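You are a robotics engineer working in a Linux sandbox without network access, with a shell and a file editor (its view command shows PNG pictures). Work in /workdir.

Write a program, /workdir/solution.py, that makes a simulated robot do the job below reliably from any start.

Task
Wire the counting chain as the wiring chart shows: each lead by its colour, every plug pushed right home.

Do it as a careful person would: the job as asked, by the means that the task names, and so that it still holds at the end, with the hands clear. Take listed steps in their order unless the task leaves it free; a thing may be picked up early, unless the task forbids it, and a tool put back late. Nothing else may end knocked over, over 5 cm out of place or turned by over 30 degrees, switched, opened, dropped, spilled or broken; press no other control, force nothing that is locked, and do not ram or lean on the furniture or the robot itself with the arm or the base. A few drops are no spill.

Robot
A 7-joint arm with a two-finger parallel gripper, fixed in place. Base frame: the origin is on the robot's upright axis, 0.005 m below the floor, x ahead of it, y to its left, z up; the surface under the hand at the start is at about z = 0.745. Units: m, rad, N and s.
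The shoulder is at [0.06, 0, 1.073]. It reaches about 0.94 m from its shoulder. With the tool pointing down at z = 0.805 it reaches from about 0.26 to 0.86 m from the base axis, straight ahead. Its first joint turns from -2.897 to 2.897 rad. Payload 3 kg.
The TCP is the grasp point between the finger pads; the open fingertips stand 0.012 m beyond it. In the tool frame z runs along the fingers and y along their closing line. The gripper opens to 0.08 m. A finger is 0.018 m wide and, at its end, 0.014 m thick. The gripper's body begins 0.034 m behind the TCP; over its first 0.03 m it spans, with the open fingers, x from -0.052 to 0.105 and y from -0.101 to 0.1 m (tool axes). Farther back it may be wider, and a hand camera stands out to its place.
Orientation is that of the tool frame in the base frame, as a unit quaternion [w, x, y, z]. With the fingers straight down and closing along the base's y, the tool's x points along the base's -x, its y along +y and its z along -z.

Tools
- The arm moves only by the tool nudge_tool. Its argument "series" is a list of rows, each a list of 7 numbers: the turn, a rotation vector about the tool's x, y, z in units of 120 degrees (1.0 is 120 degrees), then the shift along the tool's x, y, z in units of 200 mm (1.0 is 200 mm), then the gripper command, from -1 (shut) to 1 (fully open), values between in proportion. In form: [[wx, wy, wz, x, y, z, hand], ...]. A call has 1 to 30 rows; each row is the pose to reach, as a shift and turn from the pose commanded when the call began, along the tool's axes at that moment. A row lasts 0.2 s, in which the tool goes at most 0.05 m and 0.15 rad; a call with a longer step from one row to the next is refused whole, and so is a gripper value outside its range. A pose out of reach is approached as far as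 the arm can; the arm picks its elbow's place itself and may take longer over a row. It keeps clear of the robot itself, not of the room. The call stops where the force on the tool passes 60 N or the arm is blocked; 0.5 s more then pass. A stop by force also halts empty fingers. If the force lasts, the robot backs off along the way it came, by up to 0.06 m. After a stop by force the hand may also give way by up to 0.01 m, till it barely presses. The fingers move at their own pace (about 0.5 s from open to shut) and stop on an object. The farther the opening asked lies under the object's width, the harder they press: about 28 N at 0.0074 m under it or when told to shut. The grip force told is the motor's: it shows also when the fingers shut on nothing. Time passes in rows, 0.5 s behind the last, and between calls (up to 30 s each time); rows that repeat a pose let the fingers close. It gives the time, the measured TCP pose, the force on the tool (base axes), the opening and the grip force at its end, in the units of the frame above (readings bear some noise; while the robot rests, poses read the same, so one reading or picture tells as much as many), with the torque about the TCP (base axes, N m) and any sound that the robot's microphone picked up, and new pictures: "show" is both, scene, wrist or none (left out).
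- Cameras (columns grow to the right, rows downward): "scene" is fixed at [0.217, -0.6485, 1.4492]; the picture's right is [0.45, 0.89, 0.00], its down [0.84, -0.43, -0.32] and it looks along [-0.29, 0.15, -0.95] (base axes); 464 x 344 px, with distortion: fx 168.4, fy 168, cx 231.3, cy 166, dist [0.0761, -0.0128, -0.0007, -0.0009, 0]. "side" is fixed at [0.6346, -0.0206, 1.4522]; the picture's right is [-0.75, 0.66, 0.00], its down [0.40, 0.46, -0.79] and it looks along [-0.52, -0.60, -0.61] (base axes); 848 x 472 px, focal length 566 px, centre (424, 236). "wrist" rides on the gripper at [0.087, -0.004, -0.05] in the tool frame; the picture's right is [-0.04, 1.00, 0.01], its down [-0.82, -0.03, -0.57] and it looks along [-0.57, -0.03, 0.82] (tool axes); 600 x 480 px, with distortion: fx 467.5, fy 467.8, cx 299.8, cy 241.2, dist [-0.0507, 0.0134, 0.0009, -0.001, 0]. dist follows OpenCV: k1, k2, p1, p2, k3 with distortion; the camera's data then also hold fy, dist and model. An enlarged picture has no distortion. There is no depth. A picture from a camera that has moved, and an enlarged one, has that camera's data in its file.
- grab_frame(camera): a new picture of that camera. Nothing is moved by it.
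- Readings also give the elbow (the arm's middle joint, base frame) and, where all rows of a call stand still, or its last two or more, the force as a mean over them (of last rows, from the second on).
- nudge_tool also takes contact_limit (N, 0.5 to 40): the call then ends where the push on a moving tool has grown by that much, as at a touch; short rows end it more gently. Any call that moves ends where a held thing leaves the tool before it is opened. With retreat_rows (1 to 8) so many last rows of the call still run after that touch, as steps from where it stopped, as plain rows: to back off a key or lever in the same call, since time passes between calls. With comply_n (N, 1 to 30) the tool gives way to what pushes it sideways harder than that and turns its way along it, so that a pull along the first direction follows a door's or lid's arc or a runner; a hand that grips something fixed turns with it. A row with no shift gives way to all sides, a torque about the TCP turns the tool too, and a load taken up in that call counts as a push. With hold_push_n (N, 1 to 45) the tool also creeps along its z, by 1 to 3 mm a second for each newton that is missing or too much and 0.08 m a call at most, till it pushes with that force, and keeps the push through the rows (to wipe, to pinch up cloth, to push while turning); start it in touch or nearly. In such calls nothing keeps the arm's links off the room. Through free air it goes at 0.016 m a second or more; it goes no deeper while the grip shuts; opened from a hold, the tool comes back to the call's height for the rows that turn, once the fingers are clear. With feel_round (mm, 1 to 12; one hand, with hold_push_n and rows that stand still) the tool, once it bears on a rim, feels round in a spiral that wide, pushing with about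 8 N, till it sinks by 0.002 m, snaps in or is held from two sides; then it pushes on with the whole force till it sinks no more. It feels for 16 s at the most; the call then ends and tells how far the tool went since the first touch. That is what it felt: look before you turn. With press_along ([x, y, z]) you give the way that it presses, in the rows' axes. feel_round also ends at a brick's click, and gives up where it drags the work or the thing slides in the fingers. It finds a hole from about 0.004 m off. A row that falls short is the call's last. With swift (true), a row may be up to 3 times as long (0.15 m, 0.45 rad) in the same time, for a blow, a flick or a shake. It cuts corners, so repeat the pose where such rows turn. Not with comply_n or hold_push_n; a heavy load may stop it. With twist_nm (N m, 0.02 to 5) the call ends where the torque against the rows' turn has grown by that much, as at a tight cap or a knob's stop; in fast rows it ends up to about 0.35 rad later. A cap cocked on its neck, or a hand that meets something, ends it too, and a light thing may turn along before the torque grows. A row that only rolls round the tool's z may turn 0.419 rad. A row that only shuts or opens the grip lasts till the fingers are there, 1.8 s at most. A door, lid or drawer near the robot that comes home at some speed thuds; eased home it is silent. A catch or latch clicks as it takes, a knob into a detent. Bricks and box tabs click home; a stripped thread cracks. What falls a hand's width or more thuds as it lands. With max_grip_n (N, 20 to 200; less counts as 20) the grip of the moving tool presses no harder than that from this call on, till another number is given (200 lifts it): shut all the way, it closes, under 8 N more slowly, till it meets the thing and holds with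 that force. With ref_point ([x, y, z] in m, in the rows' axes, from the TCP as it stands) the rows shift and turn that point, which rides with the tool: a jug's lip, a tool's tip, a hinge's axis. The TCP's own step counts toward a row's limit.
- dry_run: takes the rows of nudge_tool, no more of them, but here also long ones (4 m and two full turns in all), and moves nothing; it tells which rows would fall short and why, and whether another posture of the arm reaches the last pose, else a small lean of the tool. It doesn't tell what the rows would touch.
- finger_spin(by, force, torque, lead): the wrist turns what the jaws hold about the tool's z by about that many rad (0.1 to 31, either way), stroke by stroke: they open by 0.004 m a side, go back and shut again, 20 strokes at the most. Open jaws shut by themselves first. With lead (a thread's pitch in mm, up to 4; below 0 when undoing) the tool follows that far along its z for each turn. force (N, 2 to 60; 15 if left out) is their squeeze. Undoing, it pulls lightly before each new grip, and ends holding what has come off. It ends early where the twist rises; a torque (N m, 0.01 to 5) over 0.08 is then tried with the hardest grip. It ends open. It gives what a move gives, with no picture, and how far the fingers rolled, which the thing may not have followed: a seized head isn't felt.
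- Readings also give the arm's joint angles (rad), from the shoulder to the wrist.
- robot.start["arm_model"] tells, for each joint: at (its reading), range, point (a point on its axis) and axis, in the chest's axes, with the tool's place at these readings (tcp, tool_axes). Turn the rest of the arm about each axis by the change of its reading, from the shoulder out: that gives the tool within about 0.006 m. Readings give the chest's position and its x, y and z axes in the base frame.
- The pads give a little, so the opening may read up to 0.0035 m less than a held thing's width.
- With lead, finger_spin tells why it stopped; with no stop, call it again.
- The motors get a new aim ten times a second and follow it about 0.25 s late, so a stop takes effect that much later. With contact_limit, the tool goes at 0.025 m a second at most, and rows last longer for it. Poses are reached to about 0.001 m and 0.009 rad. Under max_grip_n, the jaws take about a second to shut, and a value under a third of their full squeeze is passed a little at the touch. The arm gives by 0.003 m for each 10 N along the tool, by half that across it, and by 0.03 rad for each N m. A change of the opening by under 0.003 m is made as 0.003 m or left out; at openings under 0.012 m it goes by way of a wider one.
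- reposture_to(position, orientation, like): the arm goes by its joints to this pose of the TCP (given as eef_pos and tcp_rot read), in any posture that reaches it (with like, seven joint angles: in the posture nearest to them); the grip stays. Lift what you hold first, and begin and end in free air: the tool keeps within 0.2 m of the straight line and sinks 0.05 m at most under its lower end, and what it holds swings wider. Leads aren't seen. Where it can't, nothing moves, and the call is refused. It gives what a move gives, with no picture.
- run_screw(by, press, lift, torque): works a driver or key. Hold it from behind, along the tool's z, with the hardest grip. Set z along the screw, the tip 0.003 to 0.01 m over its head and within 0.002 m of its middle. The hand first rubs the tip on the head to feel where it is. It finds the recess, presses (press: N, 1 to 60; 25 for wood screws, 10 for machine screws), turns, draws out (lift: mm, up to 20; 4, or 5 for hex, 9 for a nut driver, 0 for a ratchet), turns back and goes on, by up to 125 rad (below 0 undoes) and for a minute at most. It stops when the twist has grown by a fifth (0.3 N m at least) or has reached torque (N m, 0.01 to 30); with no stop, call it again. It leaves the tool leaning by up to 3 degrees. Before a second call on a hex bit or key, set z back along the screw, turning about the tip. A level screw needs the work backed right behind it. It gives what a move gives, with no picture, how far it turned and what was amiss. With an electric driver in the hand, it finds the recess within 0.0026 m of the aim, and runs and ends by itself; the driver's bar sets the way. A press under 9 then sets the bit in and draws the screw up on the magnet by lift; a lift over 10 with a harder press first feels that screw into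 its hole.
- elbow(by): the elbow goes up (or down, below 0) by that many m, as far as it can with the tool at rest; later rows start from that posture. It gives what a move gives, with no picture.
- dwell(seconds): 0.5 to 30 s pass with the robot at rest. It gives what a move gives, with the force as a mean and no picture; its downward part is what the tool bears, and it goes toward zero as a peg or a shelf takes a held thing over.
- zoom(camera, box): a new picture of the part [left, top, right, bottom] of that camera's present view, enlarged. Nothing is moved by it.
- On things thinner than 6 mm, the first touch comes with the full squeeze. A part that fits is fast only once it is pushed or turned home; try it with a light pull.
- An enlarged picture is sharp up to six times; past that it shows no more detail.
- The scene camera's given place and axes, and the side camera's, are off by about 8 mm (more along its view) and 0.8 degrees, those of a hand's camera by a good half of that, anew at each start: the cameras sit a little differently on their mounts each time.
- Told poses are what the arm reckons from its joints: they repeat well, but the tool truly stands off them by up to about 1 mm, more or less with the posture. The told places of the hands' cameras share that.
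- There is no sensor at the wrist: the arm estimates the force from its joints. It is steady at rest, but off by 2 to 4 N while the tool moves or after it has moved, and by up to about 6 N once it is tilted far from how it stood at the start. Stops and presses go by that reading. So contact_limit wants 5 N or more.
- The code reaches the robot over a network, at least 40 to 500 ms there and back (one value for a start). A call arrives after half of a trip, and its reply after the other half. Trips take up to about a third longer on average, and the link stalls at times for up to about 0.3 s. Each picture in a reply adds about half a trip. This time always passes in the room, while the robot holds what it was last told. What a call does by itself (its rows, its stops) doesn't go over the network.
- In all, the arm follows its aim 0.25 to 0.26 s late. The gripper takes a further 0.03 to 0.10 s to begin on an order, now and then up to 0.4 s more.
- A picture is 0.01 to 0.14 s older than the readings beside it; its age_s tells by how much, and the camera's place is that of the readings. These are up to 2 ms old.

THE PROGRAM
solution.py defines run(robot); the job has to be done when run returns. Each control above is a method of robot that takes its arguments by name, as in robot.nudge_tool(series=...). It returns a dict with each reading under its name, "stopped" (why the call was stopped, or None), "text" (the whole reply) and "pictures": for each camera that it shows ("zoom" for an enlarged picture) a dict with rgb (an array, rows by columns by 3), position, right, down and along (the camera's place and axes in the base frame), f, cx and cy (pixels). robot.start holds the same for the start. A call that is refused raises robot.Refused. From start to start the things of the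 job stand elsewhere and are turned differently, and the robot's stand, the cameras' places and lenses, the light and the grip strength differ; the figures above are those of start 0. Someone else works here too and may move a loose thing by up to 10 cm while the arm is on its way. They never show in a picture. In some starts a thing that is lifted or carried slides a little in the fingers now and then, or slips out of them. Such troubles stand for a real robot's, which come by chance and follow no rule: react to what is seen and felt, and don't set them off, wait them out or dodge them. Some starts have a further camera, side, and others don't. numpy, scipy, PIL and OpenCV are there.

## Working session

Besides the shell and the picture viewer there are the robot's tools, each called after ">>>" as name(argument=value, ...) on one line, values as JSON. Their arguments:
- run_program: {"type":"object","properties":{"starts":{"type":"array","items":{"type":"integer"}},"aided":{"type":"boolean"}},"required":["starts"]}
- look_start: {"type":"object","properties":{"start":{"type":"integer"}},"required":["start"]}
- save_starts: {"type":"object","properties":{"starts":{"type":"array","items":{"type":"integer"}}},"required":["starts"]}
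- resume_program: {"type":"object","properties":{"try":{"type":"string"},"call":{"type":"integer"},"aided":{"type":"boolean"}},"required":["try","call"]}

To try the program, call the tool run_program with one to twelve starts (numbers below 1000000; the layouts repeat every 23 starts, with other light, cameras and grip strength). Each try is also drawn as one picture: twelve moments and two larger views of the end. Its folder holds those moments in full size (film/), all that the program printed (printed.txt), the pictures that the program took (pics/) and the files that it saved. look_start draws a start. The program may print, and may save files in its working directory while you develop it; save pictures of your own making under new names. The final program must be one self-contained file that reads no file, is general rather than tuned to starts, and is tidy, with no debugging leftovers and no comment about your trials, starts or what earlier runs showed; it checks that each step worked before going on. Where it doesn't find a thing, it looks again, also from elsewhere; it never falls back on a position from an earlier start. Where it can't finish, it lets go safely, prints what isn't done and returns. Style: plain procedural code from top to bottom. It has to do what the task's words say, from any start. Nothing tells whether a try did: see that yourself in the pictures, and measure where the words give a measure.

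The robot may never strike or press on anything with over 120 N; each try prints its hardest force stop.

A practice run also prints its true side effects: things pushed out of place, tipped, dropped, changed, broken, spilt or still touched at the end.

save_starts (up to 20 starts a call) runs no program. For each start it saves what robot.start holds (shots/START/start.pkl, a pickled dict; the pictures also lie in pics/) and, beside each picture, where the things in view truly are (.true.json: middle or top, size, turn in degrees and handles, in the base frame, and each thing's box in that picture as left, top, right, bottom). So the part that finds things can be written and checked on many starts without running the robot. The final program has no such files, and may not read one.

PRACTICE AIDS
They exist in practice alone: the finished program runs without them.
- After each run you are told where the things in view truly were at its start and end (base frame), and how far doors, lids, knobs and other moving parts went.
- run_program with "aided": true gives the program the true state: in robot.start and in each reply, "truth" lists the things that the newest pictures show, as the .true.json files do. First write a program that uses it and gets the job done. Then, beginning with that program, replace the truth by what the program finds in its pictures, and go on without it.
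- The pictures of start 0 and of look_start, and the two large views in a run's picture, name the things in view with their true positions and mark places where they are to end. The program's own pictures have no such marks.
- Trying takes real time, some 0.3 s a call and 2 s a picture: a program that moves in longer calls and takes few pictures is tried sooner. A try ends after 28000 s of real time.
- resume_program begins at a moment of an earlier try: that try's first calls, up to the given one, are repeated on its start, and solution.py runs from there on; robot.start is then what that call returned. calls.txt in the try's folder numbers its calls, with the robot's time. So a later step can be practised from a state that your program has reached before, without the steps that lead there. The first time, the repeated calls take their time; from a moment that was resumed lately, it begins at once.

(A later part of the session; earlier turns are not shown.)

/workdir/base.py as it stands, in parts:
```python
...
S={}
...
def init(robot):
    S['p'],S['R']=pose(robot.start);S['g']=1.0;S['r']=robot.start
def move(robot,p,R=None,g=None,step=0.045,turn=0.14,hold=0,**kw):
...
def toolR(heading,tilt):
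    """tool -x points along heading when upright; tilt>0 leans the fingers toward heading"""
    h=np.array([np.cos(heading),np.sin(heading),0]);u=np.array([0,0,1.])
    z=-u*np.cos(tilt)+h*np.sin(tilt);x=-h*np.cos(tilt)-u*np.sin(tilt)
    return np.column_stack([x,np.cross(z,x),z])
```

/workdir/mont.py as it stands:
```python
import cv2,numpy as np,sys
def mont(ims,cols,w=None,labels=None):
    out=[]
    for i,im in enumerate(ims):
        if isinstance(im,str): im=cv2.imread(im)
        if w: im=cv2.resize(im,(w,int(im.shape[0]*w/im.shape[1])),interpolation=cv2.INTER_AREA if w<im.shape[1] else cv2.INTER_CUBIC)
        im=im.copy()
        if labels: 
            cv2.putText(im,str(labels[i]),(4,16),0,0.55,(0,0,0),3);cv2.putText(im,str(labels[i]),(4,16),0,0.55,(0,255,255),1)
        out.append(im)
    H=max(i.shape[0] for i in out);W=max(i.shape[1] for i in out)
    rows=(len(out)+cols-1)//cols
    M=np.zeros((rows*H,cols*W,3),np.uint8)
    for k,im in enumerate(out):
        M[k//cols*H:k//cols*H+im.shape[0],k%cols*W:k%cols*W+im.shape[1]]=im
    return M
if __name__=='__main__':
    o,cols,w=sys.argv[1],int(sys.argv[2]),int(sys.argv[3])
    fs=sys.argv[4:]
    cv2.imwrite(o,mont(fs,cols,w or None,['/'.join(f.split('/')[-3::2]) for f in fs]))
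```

>>> run_program(starts=[0], aided=true)

```text
start 0: the program ran to its end; ended at 34 s after 29 calls; force stops 0; side effects: none; picture: runs/004_start0/film.png
truly, at the start (base frame, m): red lead middle [0.113, -0.612, 0.748]; red plug middle [0.331, -0.614, 0.752], turned 136.0 degrees; red plug middle [-0.106, -0.614, 0.752], turned 100.0 degrees; yellow lead middle [0.219, -0.669, 0.748]; yellow plug middle [0.444, -0.653, 0.752], turned -94.0 degrees; yellow plug middle [-0.005, -0.686, 0.752], turned -115.0 degrees; blue lead middle [0.131, -0.441, 0.748]; blue plug middle [0.355, -0.456, 0.752], turned 71.0 degrees; blue plug middle [-0.094, -0.425, 0.752], turned -99.0 degrees; green lead middle [0.283, -0.564, 0.748]; green plug middle [0.505, -0.544, 0.752], turned -125.0 degrees; green plug middle [0.074, -0.633, 0.752], turned -157.0 degrees
truly, at the end (base frame, m): red lead middle [0.113, -0.612, 0.748]; red plug middle [0.331, -0.614, 0.752], turned 136.0 degrees; red plug middle [-0.106, -0.614, 0.752], turned 100.0 degrees; yellow lead middle [0.219, -0.669, 0.748]; yellow plug middle [0.444, -0.653, 0.752], turned -94.0 degrees; yellow plug middle [-0.005, -0.686, 0.752], turned -115.0 degrees; blue lead middle [0.131, -0.441, 0.748]; blue plug middle [0.355, -0.456, 0.752], turned 71.0 degrees; blue plug middle [-0.094, -0.425, 0.752], turned -99.0 degrees; green lead middle [0.283, -0.564, 0.748]; green plug middle [0.505, -0.544, 0.752], turned -125.0 degrees; green plug middle [0.074, -0.633, 0.752], turned -157.0 degrees
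move [ 0.33 -0.4   1.  ] err [ 0.3  0.4 -0.1] [-0.14  0.38 -0.06] None [-0.1, 3.1, -0.7] 0.04 [-1.401, 0.119, 0.197, 2.15, 0.621, 1.361, -0.813]
move [ 0.33 -0.4   1.  ] err [ 0.  -0.2 -0.2] [ 0.13 -0.2  -0.13] None [1.4, 2.9, -1.3] 0.02 [-1.431, 0.117, 0.229, 2.152, 0.618, 1.353, 0.759]
move [ 0.33 -0.4   1.  ] err [ 0.  -0.2 -0.2] [ 0.13 -0.2  -0.13] None [1.3, 3.0, -1.3] 0.0 [-1.431, 0.117, 0.229, 2.152, 0.618, 1.353, 0.759]
move [ 0.45 -0.6   0.92] err [-0.2  0.3 -0.7] [-0.01  0.02 -0.08] None [-0.1, 2.3, -1.5] 0.0 [-1.021, 0.562, 0.049, 1.759, -0.412, 0.565, 0.906]
move [ 0.3  -0.6   0.92] err [-0.4  0.1 -0.8] [-0.43 -0.07 -0.09] None [-1.4, 1.3, -1.4] 0.0 [-1.244, 0.379, 0.049, 2.08, -0.384, 0.377, 0.703]
move [ 0.15 -0.6   0.92] err [-0.   0.8 -0.2] [-0.43 -0.07 -0.09] None [1.0, -1.1, -1.0] 0.0 [-1.499, 0.283, 0.065, 2.251, -0.22, 0.265, 0.33]
move [ 0.   -0.6   0.92] err [-0.3  0.  -0.1] [-0.43 -0.07 -0.09] None [-0.7, -0.3, -2.6] 0.0 [-1.864, 0.278, 0.187, 2.269, -0.014, 0.251, -0.112]
move [-0.1  -0.6   0.92] err [ 0.6 -0.1 -0.6] [-0.43 -0.07 -0.09] None [1.3, -1.2, -0.5] 0.0 [-2.051, 0.325, 0.218, 2.194, 0.112, 0.298, -0.387]
move [-0.05 -0.66  0.85] err [-0.4  0.   0.4] [ 0.24  0.06 -0.06] None [-0.6, -0.1, -1.6] 0.0 [-1.916, 0.586, 0.182, 2.079, 0.044, -0.007, -0.264]
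move [ 0.1  -0.66  0.85] err [-0.8  0.1 -0.4] [0.12 0.06 0.14] None [-2.1, 0.4, -1.1] 0.0 [-1.403, 0.569, -0.091, 2.11, 0.115, -0.033, -0.009]
move [ 0.25 -0.66  0.85] err [-0.7  0.4  0.3] [0.12 0.06 0.14] None [-1.1, -1.1, -0.1] 0.0 [-0.925, 0.651, -0.346, 1.998, 0.166, 0.059, 0.253]
move [ 0.4  -0.66  0.85] err [-0.8 -0.1  0.5] [0.26 0.08 0.02] None [-0.3, -2.6, -2.5] 0.0 [-0.635, 0.819, -0.483, 1.733, 0.178, 0.248, 0.501]
move [ 0.2  -0.5   1.05] err [-0.5 -0.8  0.4] [-0.08 -0.07 -0.23] None [0.2, -0.2, -3.0] 0.0 [0.995, 0.333, -2.224, 2.658, 0.195, 0.03, 0.208]
```

```bash
cd /workdir; ls runs/004_start0/pics | grep png | tr '\n' ' '; python3 mont.py v/a.jpg 3 0 $(ls runs/004_start0/pics/*zoom.png | sed -n '1,4p;8p;16p')
```

```text
000_scene.png 000_side.png 000_wrist.png 002_zoom.png 003_zoom.png 006_zoom.png 007_zoom.png 009_zoom.png 010_zoom.png 011_wrist.png 013_zoom.png 014_wrist.png 015_zoom.png 016_wrist.png 017_zoom.png 018_wrist.png 020_zoom.png 021_wrist.png 022_zoom.png 023_wrist.png 024_zoom.png 025_wrist.png 027_zoom.png 028_wrist.png 029_zoom.png 030_wrist.png 031_zoom.png 032_wrist.png 034_zoom.png 
```

View /workdir/v/a.jpg

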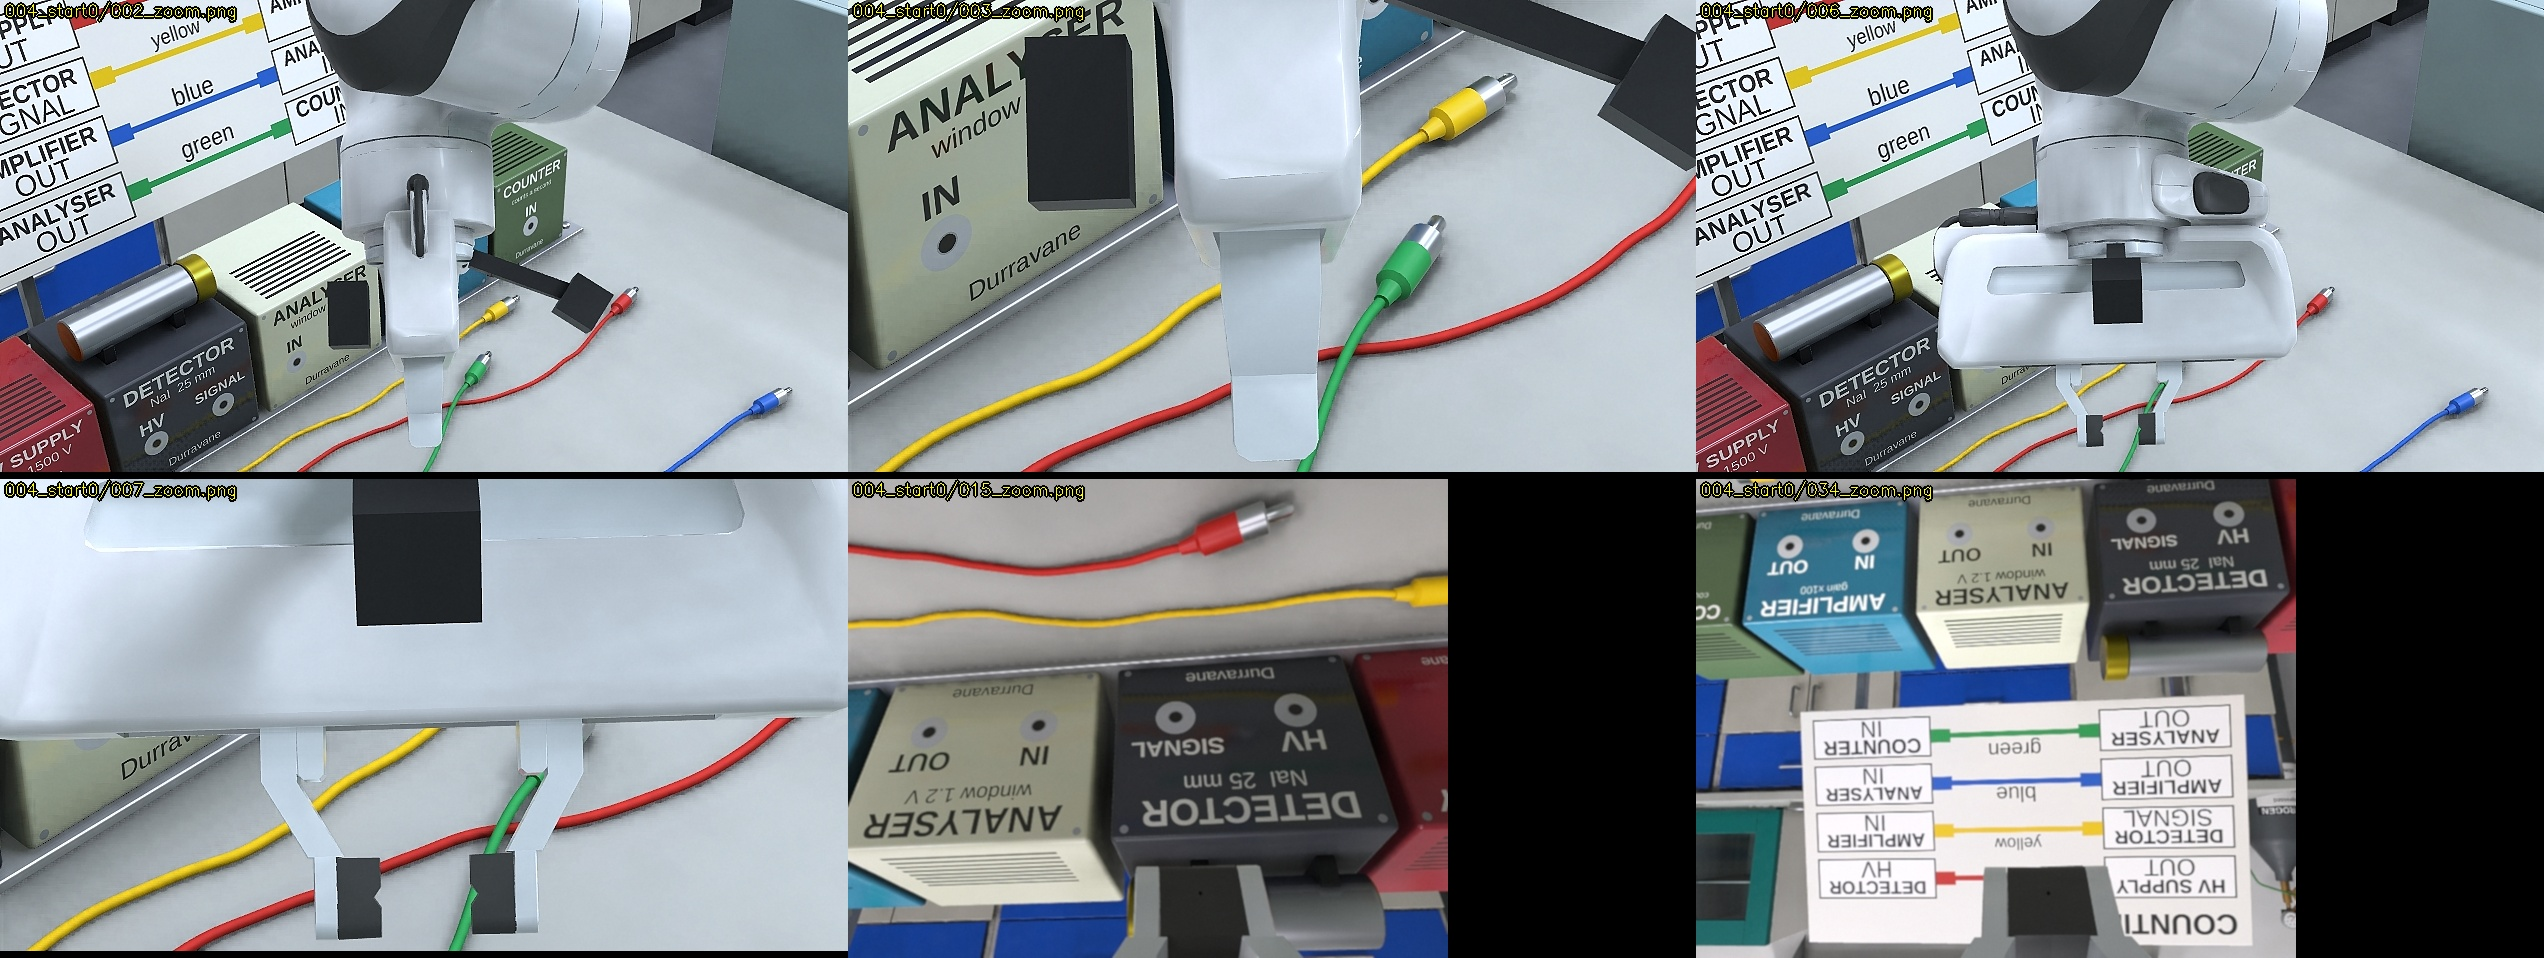

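```bash
cd /workdir; cat > dv.py <<'E'
import numpy as np,cv2,json,glob,pickle
from mont import mont
def load(f):
    c=json.load(open(f[:-4]+'.json'))
    for k in ('position','right','down','along','dist'):
        if k in c:c[k]=np.array(c[k],float)
    c['rgb']=cv2.imread(f)[...,::-1].copy();c['file']=f
    return c
E
cat > m1.py <<'E'
from dv import *
from scipy.optimize import least_squares
from scipy.spatial.transform import Rotation as Rot
from scipy import ndimage as ndi
cs=[load(f) for f in sorted(glob.glob('runs/004_start0/pics/*zoom.png'))[6:]]
def ray(c,uv):
    d=c['along']+c['right']*(uv[0]-c['cx'])/c['f']+c['down']*(uv[1]-c['cy'])/c['f'];return d/np.linalg.norm(d)
for c in cs:
    g=cv2.GaussianBlur(c['rgb'].min(2).astype(np.float32),(0,0),.7)
    out=[]
    for t in range(40,160,10):
        n,l,st,ce=cv2.connectedComponentsWithStats((g<t).astype(np.uint8))
        for i in range(1,n):
            x,y,w,h,a=st[i]
            if 20<a<600 and .6<w/h<1.6 and .68<a/w/h<.88:
                r=np.sqrt(a/np.pi);an=np.linspace(0,6.28,24)
                v=ndi.map_coordinates(g,[ce[i][1]+2*r*np.sin(an),ce[i][0]+2*r*np.cos(an)],order=1)
                if v.min()>t+15 and v.std()<8 and not any(np.hypot(*(ce[i]-o))<4 for o in out): out.append(ce[i])
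    print(c['file'][-12:],c['f'],c['cx'],c['cy'],end=' ')
    for o in out:
        d=ray(c,o);p=c['position']+d*(0.785-c['position'][2])/d[2];print(p[:2].round(3),end='')
    print();c['pts']=out
pickle.dump(cs,open('v/cs.pkl','wb'))
E
python3 m1.py
```

```text
013_zoom.png 452.2 298.9 241.0 [ 0.467 -0.702][ 0.368 -0.707][ 0.483 -0.733][ 0.302 -0.711][ 0.494 -0.778][ 0.448 -0.837]
015_zoom.png 452.2 298.9 241.0 [ 0.371 -0.709][ 0.304 -0.712][ 0.224 -0.717][ 0.157 -0.72 ][ 0.313 -0.846]
017_zoom.png 452.2 298.9 241.0 [ 0.227 -0.719][ 0.159 -0.723][ 0.079 -0.727][ 0.013 -0.73 ]
020_zoom.png 452.2 298.9 241.0 [ 0.082 -0.729][ 0.015 -0.732][-0.084 -0.738][ 0.031 -0.768][-0.094 -0.884]
022_zoom.png 452.2 298.9 241.0 [ 0.017 -0.734][-0.082 -0.74 ]
024_zoom.png 452.2 298.9 241.0 [ 0.019 -0.74 ][-0.084 -0.745][-1.083 -3.442][-0.19  -1.086]
027_zoom.png 452.2 298.9 241.0 [ 0.163 -0.73 ][ 0.01  -0.737][-1.721 -3.866][-0.583 -4.015]
029_zoom.png 452.2 298.9 241.0 [ 0.308 -0.719][ 0.224 -0.723][ 0.155 -0.726]
031_zoom.png 452.2 298.9 241.0 [ 0.471 -0.707][ 0.368 -0.713][ 1.341 -3.125][ 1.573 -3.212][ 0.3   -0.715]
034_zoom.png 452.2 298.9 241.0 [ 0.307 -0.714][ 0.374 -0.71 ][ 0.226 -0.718][ 0.159 -0.722][ 0.343 -0.81 ][ 0.08  -0.727][ 0.446 -0.805][ 0.014 -0.731]
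```

```bash
cd /workdir; cat > m2.py <<'E'
from dv import *
from scipy.optimize import least_squares
from scipy.spatial.transform import Rotation as Rot
cs=pickle.load(open('v/cs.pkl','rb'))
def ray(c,uv):
    d=c['along']+c['right']*(uv[0]-c['cx'])/c['f']+c['down']*(uv[1]-c['cy'])/c['f'];return d/np.linalg.norm(d)
X=np.array([[.469,-.705],[.369,-.71],[.303,-.713],[.225,-.718],[.158,-.722],[.08,-.727],[.014,-.732],[-.083,-.739]])
obs=[]
for c in cs:
    for o in c['pts']:
        d=ray(c,o);p=c['position']+d*(0.785-c['position'][2])/d[2]
        k=np.linalg.norm(X-p[:2],axis=1)
        if k.min()<.015:obs.append((c,k.argmin(),o))
def proj(c,P,e):
    R=np.column_stack([c['right'],c['down'],c['along']])
    q=((P-c['position'])@R-e[:3])@Rot.from_rotvec(e[3:]).as_matrix()
    return np.stack([c['cx']+c['f']*q[...,0]/q[...,2],c['cy']+c['f']*q[...,1]/q[...,2]],-1)
def res(x):
    e=x[:6];P=x[6:].reshape(8,3)
    return np.concatenate([proj(c,P[k],e)-o for c,k,o in obs]+[e[:3]/.004,e[3:]/.008])
r=least_squares(res,np.r_[np.zeros(6),np.c_[X,np.full(8,.785)].ravel()])
e=r.x[:6];P=r.x[6:].reshape(8,3);print(e.round(4),r.fun.std());print(P.round(4));print(np.linalg.norm(P-P[0],axis=1).round(4))
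u=P[7]-P[0];u[2]=0;u/=np.linalg.norm(u);O=P.mean(0);O=(P[0]+P[7])/2;print(O,np.degrees(np.arctan2(u[1],u[0])))
s=2.5
a,b=np.meshgrid(np.arange(-370*s,370*s)/s/1000,-np.arange(-120*s,60*s)/s/1000)
W=O+a[...,None]*u+b[...,None]*[0,0,1]
best=np.full(a.shape,1e9);out=np.zeros(a.shape+(3,),np.uint8)
for c in cs[:5]:
    q=proj(c,W,e).astype(np.float32);im=cv2.remap(c['rgb'],q[...,0],q[...,1],cv2.INTER_CUBIC)
    d=abs(q[...,0]-300);m=d<best;out[m]=im[m];best[m]=d[m]
for x in range(-360,370,20):
    cv2.line(out,(int((x+370)*s),440),(int((x+370)*s),450),(255,0,0));cv2.putText(out,str(x),(int((x+370)*s)-12,437),0,.35,(255,0,0))
for z in range(-50,120,10):
    cv2.line(out,(0,int((120-z)*s)),(60,int((120-z)*s)),(255,0,0));cv2.putText(out,str(z),(62,int((120-z)*s)+4),0,.35,(255,0,0))
cv2.imwrite('v/a.png',out[...,::-1])
E
python3 m2.py
```

```text
[-0.     -0.0003 -0.0032 -0.0046  0.0011 -0.0073] 0.22572103338548827
[[ 0.4666 -0.695   0.7905]
 [ 0.3697 -0.7014  0.7907]
 [ 0.3041 -0.7062  0.7904]
 [ 0.2253 -0.7118  0.7903]
 [ 0.1593 -0.7163  0.7904]
 [ 0.0805 -0.7214  0.7905]
 [ 0.0147 -0.7259  0.7905]
 [-0.082  -0.7322  0.7907]]
[0.     0.0971 0.1628 0.2419 0.308  0.387  0.4529 0.5498]
[ 0.19231061 -0.71362463  0.79061697] -176.1199957278122
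```

View /workdir/v/a.png

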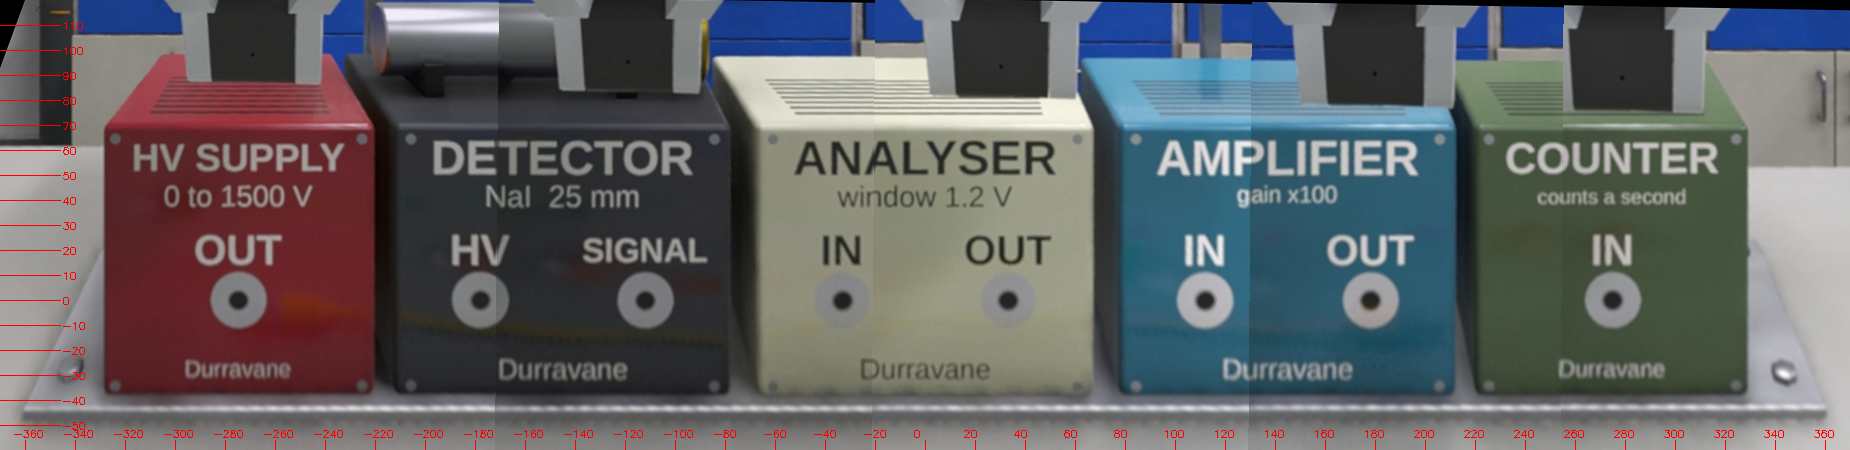

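```bash
cd /workdir; cat > m3.py <<'E'
from dv import *
c0=load('runs/004_start0/pics/000_side.png')
p=np.array([0.33,-0.40,1.0]);v=p-c0['position'];v/=np.linalg.norm(v)
u=np.array([0,0,-1.]);z=u-v*(u@v);z/=np.linalg.norm(z);y=-v;x=np.cross(y,z)
def proj(c,P):
    R=np.column_stack([c['right'],c['down'],c['along']]);q=(P-c['position'])@R
    return np.stack([c['cx']+c['f']*q[...,0]/q[...,2],c['cy']+c['f']*q[...,1]/q[...,2]],-1)
c=load('runs/004_start0/pics/002_zoom.png')
s=6
a,b=np.meshgrid(np.arange(-70*s,120*s)/s/1000,np.arange(-105*s,20*s)/s/1000)
q=proj(c,p+a[...,None]*x+b[...,None]*z).astype(np.float32)
im=cv2.remap(c['rgb'],q[...,0],q[...,1],cv2.INTER_CUBIC)
im=(255*(im/255)**.6).astype(np.uint8)
for X in range(-70,120,10):
    cv2.line(im,((X+70)*s,0),((X+70)*s,800),(255,0,0));cv2.putText(im,str(X),((X+70)*s,12),0,.4,(255,0,0))
for Z in range(-100,20,10):
    cv2.line(im,(0,(Z+105)*s),(1200,(Z+105)*s),(255,0,0));cv2.putText(im,str(Z),(0,(Z+105)*s),0,.4,(255,0,0))
cv2.imwrite('v/a.png',im[...,::-1])
E
python3 m3.py
```

```text
(no output)
```

View /workdir/v/a.png

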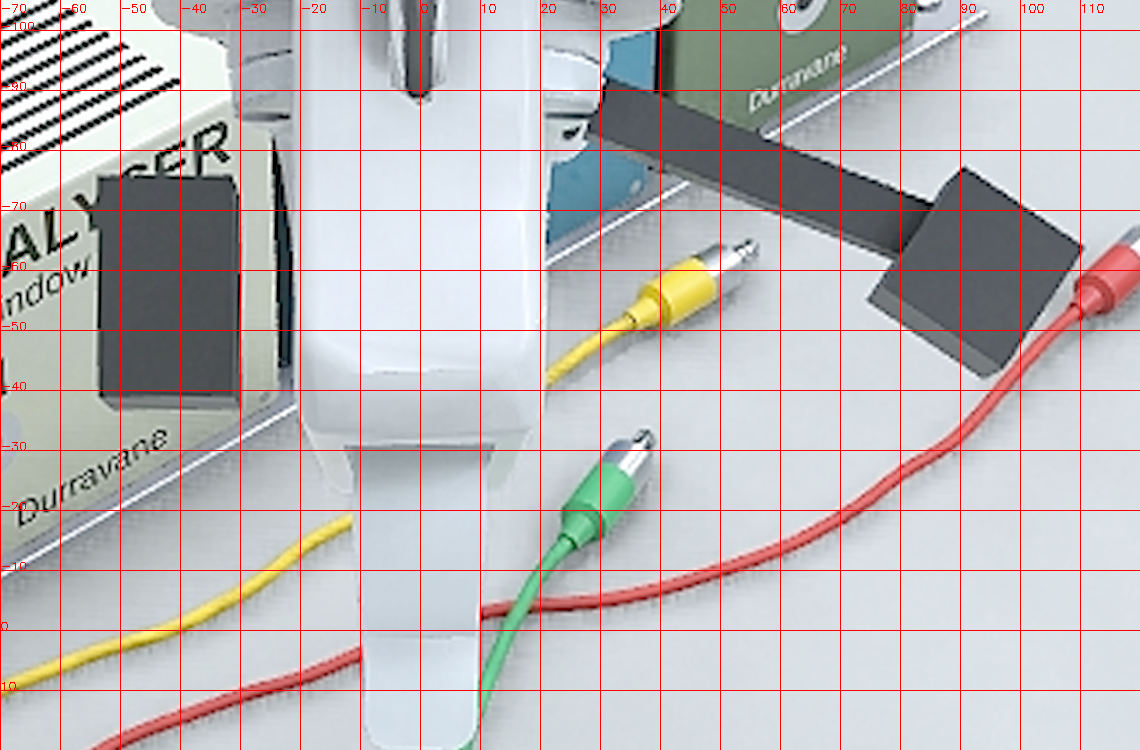

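```bash
cd /workdir; cat > e1.py <<'E'
def proj(c,p):
    d=np.array(p)-c['position'];z=d@c['along']
    return np.array([c['cx']+c['f']*(d@c['right'])/z,c['cy']+c['f']*(d@c['down'])/z])
def side(robot):
    q=proj(robot.start['pictures']['side'],S['p'])
    robot.zoom(camera='side',box=[int(q[0]-70),int(q[1]-50),int(q[0]+70),int(q[1]+28)])
def run(robot):
    init(robot)
    T=np.radians(30);U=np.array([0,0,1.])
    c=np.array([0.355,-0.456,0.752]);H=np.radians(-6);h=np.array([np.cos(H),np.sin(H),0])
    R=toolR(H,T);g=c-h*0.016
    move(robot,g+U*0.10,R,g=-0.2,show='wrist')
    move(robot,g+U*0.04,R,show='wrist')
    move(robot,g+U*0.015,R,show='wrist')
    for z in np.arange(0.011,0.002,-0.001):
        r=move(robot,g+U*z,R,hold=2)
        if r['force'][2]>8:break
    move(robot,g+U*(z+0.0035),R,hold=2,show='wrist')
    r=move(robot,S['p'],R,g=-1,hold=4,show='wrist');print(r['text']);side(robot)
    move(robot,S['p']+U*.07,R,show='wrist');side(robot)
    H=np.radians(-86.12);h=np.array([np.cos(H),np.sin(H),0]);R=toolR(H,T)
    k=np.array([0.2253,-0.7118,0.7885])+U*(z+0.0035)
    move(robot,k-h*0.1+U*.03,R,step=.03)
    move(robot,k-h*0.047,R,show='wrist');side(robot)
    for d in np.arange(0.040,0.012,-0.002):
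        r=move(robot,k-h*d,R,hold=2)
        print(d,np.array(r['force'])@h,(k-r['eef_pos'])@h,[l for l in r['text'].split('\n') if 'sound' in l or 'heard' in l])
        if np.array(r['force'])@h<-30:break
    r=robot.grab_frame(camera='wrist');side(robot);print([t for t in r['truth'] if 'blue' in t['name']])
    move(robot,S['p'],R,g=-.3,hold=2)
    r=move(robot,k-h*.05+U*.05,R,show='wrist');side(robot)
E
cat base.py e1.py > solution.py
```

```text
(no output)
```

>>> run_program(starts=[0], aided=true)

```text
start 0: the program ran to its end; ended at 47 s after 36 calls; force stops 0; side effects: none; picture: runs/005_start0/film.png
truly, at the start (base frame, m): red lead middle [0.113, -0.612, 0.748]; red plug middle [0.331, -0.614, 0.752], turned 136.0 degrees; red plug middle [-0.106, -0.614, 0.752], turned 100.0 degrees; yellow lead middle [0.219, -0.669, 0.748]; yellow plug middle [0.444, -0.653, 0.752], turned -94.0 degrees; yellow plug middle [-0.005, -0.686, 0.752], turned -115.0 degrees; blue lead middle [0.131, -0.441, 0.748]; blue plug middle [0.355, -0.456, 0.752], turned 71.0 degrees; blue plug middle [-0.094, -0.425, 0.752], turned -99.0 degrees; green lead middle [0.283, -0.564, 0.748]; green plug middle [0.505, -0.544, 0.752], turned -125.0 degrees; green plug middle [0.074, -0.633, 0.752], turned -157.0 degrees
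truly, at the end (base frame, m): red lead middle [0.113, -0.612, 0.748]; red plug middle [0.331, -0.614, 0.752], turned 136.0 degrees; red plug middle [-0.106, -0.614, 0.752], turned 100.0 degrees; yellow lead middle [0.219, -0.669, 0.748]; yellow plug middle [0.444, -0.653, 0.752], turned -94.0 degrees; yellow plug middle [-0.005, -0.686, 0.752], turned -115.0 degrees; blue lead middle [0.101, -0.532, 0.759]; blue plug middle [0.222, -0.702, 0.79], turned -169.0 degrees; blue plug middle [-0.091, -0.427, 0.752], turned 70.0 degrees; green lead middle [0.283, -0.564, 0.748]; green plug middle [0.505, -0.544, 0.752], turned -125.0 degrees; green plug middle [0.074, -0.633, 0.752], turned -157.0 degrees
.6819  0.797 ] err [-2.6  3.   0.8] [0.39 0.01 0.09] None [-5.8, 8.6, 2.6] 0.0131 [-1.545, 1.044, 0.525, 1.309, 2.007, -0.572, -2.11]
0.029999999999999992 -8.97275722316553 0.033135860213137074 []
move [ 0.2234 -0.6839  0.797 ] err [-2.4  4.4  1.2] [0.58 0.33 0.2 ] None [-7.6, 15.5, 0.9] 0.0131 [-1.524, 1.045, 0.496, 1.281, 2.068, -0.571, -2.155]
0.02799999999999999 -15.978742798485982 0.032516935328511014 []
move [ 0.2235 -0.6859  0.797 ] err [-2.5  5.7  1. ] [0.5  0.25 0.22] None [-8.7, 17.4, 3.6] 0.0131 [-1.525, 1.051, 0.499, 1.272, 2.068, -0.574, -2.161]
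0.02599999999999999 -17.948821654154283 0.031818539756603384 []
move [ 0.2237 -0.6879  0.797 ] err [-2.3  5.6  1. ] [0.66 0.41 0.18] None [-8.1, 18.1, 3.2] 0.0131 [-1.506, 1.056, 0.471, 1.241, 2.128, -0.574, -2.21]
0.023999999999999987 -18.60661700865146 0.029696286229273648 []
move [ 0.2238 -0.6899  0.797 ] err [-2.8  6.9  1. ] [0.58 0.33 0.2 ] None [-7.7, 21.2, 5.1] 0.0131 [-1.508, 1.059, 0.473, 1.236, 2.126, -0.574, -2.211]
0.021999999999999985 -21.672444872635307 0.029024957468972965 []
move [ 0.2239 -0.6918  0.797 ] err [-2.5  6.9  1. ] [0.46 0.41 0.07] None [-6.0, 21.5, 2.0] 0.0131 [-1.492, 1.066, 0.445, 1.204, 2.185, -0.574, -2.264]
0.019999999999999983 -21.856723311266176 0.02710224553361692 ['heard: snap']
move [ 0.2241 -0.6938  0.797 ] err [-2.7  8.9  1. ] [ 0.58  0.75 -0.05] None [-9.3, 27.3, 2.6] 0.0132 [-1.471, 1.065, 0.408, 1.185, 2.248, -0.569, -2.309]
0.01799999999999998 -27.866730674257887 0.02710224553361692 []
move [ 0.2242 -0.6958  0.797 ] err [-2.8 10.8  1. ] [0.6  0.92 0.04] None [-10.2, 34.3, 3.6] 0.0131 [-1.475, 1.072, 0.417, 1.173, 2.25, -0.579, -2.316]
0.01599999999999998 -34.9115867194495 0.027002474737630018 []
[{'name': 'blue lead', 'centre': [0.101, -0.532, 0.759], 'corners': [[0.221, -0.659, 0.789], [-0.065, -0.436, 0.752], [-0.065, -0.436, 0.752], [0.221, -0.674, 0.79]], 'top_z': 0.79}, {'name': 'blue plug', 'centre': [0.222, -0.702, 0.79], 'size': [0.014, 0.014, 0.042], 'yaw': -175.0, 'tilt': 90, 'foot_top_z': [0.783, 0.797]}, {'name': 'blue plug', 'centre': [-0.091, -0.427, 0.752], 'size': [0.014, 0.014, 0.042], 'yaw': 70.0, 'tilt': 90, 'foot_top_z': [0.745, 0.759]}]
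move [ 0.2242 -0.6958  0.797 ] err [-2.9 10.8  1. ] [0.6  0.92 0.04] None [-0.7, -1.1, -2.6] 0.0281 [-1.477, 1.066, 0.417, 1.185, 2.243, -0.576, -2.309]
move [ 0.2219 -0.6619  0.847 ] err [-0.2  0.4 -0.1] [-0.26 -0.1  -0.16] None [0.9, -0.1, -1.8] 0.0281 [-1.489, 0.871, 0.405, 1.41, 2.253, -0.527, -2.243]
```

```bash
cd /workdir; head -45 runs/005_start0/printed.txt | cut -c1-170; python3 mont.py v/a.jpg 4 450 $(ls runs/005_start0/pics/*.png | grep -v 000_ | sed -n '2,13p')
```

```text
move [ 0.3391 -0.4543  0.852 ] err [ 0.5  0.  -0.3] [ 0.01  0.06 -0.19] None [1.1, -0.2, -2.5] 0.0325 [-1.443, 0.328, 0.412, 2.36, 1.061, 0.337, -1.958]
move [ 0.3391 -0.4543  0.792 ] err [ 0.5  0.5 -0.4] [-0.1   0.06 -0.16] None [2.2, 1.4, 0.0] 0.0325 [-1.47, 0.511, 0.452, 2.29, 1.192, 0.236, -2.149]
move [ 0.3391 -0.4543  0.767 ] err [0. 0. 0.] [-0.07  0.07 -0.05] None [-0.3, 3.3, -0.7] 0.0325 [-1.508, 0.597, 0.494, 2.255, 1.22, 0.182, -2.215]
move [ 0.3391 -0.4543  0.763 ] err [0.  0.1 0.2] [-0.07  0.07 -0.05] None [0.9, 4.2, -1.7] 0.0325 [-1.51, 0.609, 0.496, 2.25, 1.227, 0.178, -2.227]
move [ 0.3391 -0.4543  0.762 ] err [-0.2  0.3 -0.2] [-0.07  0.07 -0.05] None [1.2, 3.7, -0.5] 0.0325 [-1.511, 0.613, 0.497, 2.246, 1.23, 0.175, -2.232]
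move [ 0.3391 -0.4543  0.761 ] err [-0.1  0.2 -0.1] [-0.07  0.07 -0.05] None [-0.7, 3.0, -0.8] 0.0325 [-1.511, 0.616, 0.497, 2.246, 1.232, 0.173, -2.236]
move [ 0.3391 -0.4543  0.76  ] err [-0.3  0.1  0.4] [-0.07  0.07 -0.05] None [-0.9, 1.2, -0.2] 0.0325 [-1.511, 0.618, 0.497, 2.244, 1.232, 0.173, -2.238]
move [ 0.3391 -0.4543  0.759 ] err [-0.3  0.1  1.4] [-0.07  0.07 -0.05] None [-0.6, 2.0, 3.8] 0.0326 [-1.513, 0.618, 0.497, 2.244, 1.232, 0.173, -2.238]
move [ 0.3391 -0.4543  0.758 ] err [-0.3  0.1  2.4] [-0.07  0.07 -0.05] None [-0.8, 2.7, 6.3] 0.0326 [-1.513, 0.618, 0.497, 2.244, 1.232, 0.173, -2.238]
move [ 0.3391 -0.4543  0.757 ] err [-0.3  0.1  3.4] [-0.07  0.07 -0.05] None [-0.7, 3.2, 9.1] 0.0326 [-1.513, 0.62, 0.497, 2.244, 1.234, 0.173, -2.239]
move [ 0.3391 -0.4543  0.7605] err [-0.3  0.2 -0.1] [-0.07  0.07 -0.05] None [-0.6, 1.5, -1.7] 0.0325 [-1.511, 0.618, 0.497, 2.244, 1.232, 0.173, -2.238]
move [ 0.3391 -0.4543  0.7605] err [-0.3  0.2 -0.1] [-0.07  0.07 -0.05] None [-0.9, 1.3, -2.1] 0.0131 [-1.511, 0.618, 0.497, 2.244, 1.232, 0.173, -2.238]
clock: 18.3
eef_pos: [0.3388, -0.4541, 0.7604]
tcp_rot: [0.258, 0.05, 0.965, -0.013]
force: [-0.9, 1.3, -2.1]
mean force: [-0.7, 1.34, -1.95]
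torque: [-0.08, -0.15, 0.0]
grip_width: 0.0131
finger_force: 27.9
joint angles: [-1.511, 0.618, 0.497, 2.244, 1.232, 0.173, -2.238]
elbow: [0.114, -0.239, 1.2891]
joints allow a turn about the tool's z of: [4.363, -3.316]
chest position: [0.0001, 0.0, 1.0729]
chest axes: [[1.0, 0.0, 0.0], [0.0, 1.0, 0.0], [0.0, 0.0, 1.0]]
move [ 0.3391 -0.4543  0.8305] err [-0.1  1.2 -0.8] [-0.21  0.07 -0.13] None [0.2, 2.9, -2.2] 0.0131 [-1.463, 0.393, 0.44, 2.342, 1.103, 0.295, -2.021]
move [ 0.2185 -0.612   0.827 ] err [-0.6  0.   0. ] [ 0.1  -0.09 -0.09] None [1.3, 0.9, -3.0] 0.0132 [-1.47, 0.737, 0.401, 1.785, 1.854, -0.417, -1.721]
move [ 0.2221 -0.6649  0.797 ] err [ 0.1 -0.4  0. ] [-0.03 -0.02 -0.22] None [0.0, 1.6, -1.0] 0.0132 [-1.539, 0.984, 0.506, 1.428, 1.95, -0.527, -2.002]
move [ 0.2226 -0.6719  0.797 ] err [ 0.  -0.  -0.2] [-0.03 -0.02 -0.22] None [-1.3, 0.8, -3.1] 0.0132 [-1.553, 1.019, 0.534, 1.374, 1.957, -0.555, -2.047]
0.04 -0.88613350561698 0.039991248577079946 []
move [ 0.2227 -0.6739  0.797 ] err [ 0.5  0.9 -0.4] [ 0.05 -0.09 -0.25] None [-0.1, 1.1, -2.2] 0.0132 [-1.555, 1.026, 0.539, 1.361, 1.958, -0.56, -2.056]
0.038 -1.1042454587565347 0.038853169603814734 []
move [ 0.2229 -0.6759  0.797 ] err [-0.1  1.9  0.1] [ 0.07  0.08 -0.16] None [-2.0, 6.5, -0.6] 0.0132 [-1.538, 1.025, 0.513, 1.342, 2.007, -0.555, -2.091]
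0.036 -6.620435797176727 0.037882528455553684 []
move [ 0.223  -0.6779  0.797 ] err [-1.6  2.6  0.5] [ 0.37 -0.01  0.  ] None [-3.1, 7.9, 0.8] 0.0132 [-1.538, 1.028, 0.513, 1.335, 2.005, -0.559, -2.093]
0.033999999999999996 -8.091660672911031 0.03668024194834964 []
move [ 0.2231 -0.6799  0.797 ] err [-2.5  3.3  1. ] [0.39 0.01 0.09] None [-3.0, 8.8, 1.3] 0.0131 [-1.543, 1.035, 0.52, 1.323, 2.007, -0.567, -2.103]
0.031999999999999994 -8.982831133890492 0.03543735522373517 []
move [ 0.2233 -0.6819  0.797 ] err [-2.6  3.   0.8] [0.39 0.01 0.09] None [-5.8, 8.6, 2.6] 0.0131 [-1.545, 1.044, 0.525, 1.309, 2.007, -0.572, -2.11]
0.029999999999999992 -8.97275722316553 0.033135860213137074 []
move [ 0.2234 -0.6839  0.797 ] err [-2.4  4.4  1.2] [0.58 0.33 0.2 ] None [-7.6, 15.5, 0.9] 0.0131 [-1.524, 1.045, 0.496, 1.281, 2.068, -0.571, -2.155]
0.02799999999999999 -15.978742798485982 0.032516935328511014 []
move [ 0.2235 -0.6859  0.797 ] err [-2.5  5.7  1. ] [0.5  0.25 0.22] None [-8.7, 17.4, 3.6] 0.0131 [-1.525, 1.051, 0.499, 1.272, 2.068, -0.574, -2.161]
0.02599999999999999 -17.948821654154283 0.031818539756603384 []
move [ 0.2237 -0.6879  0.797 ] err [-2.3  5.6  1. ] [0.66 0.41 0.18] None [-8.1, 18.1, 3.2] 0.0131 [-1.506, 1.056, 0.471, 1.241, 2.128, -0.574, -2.21]
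```

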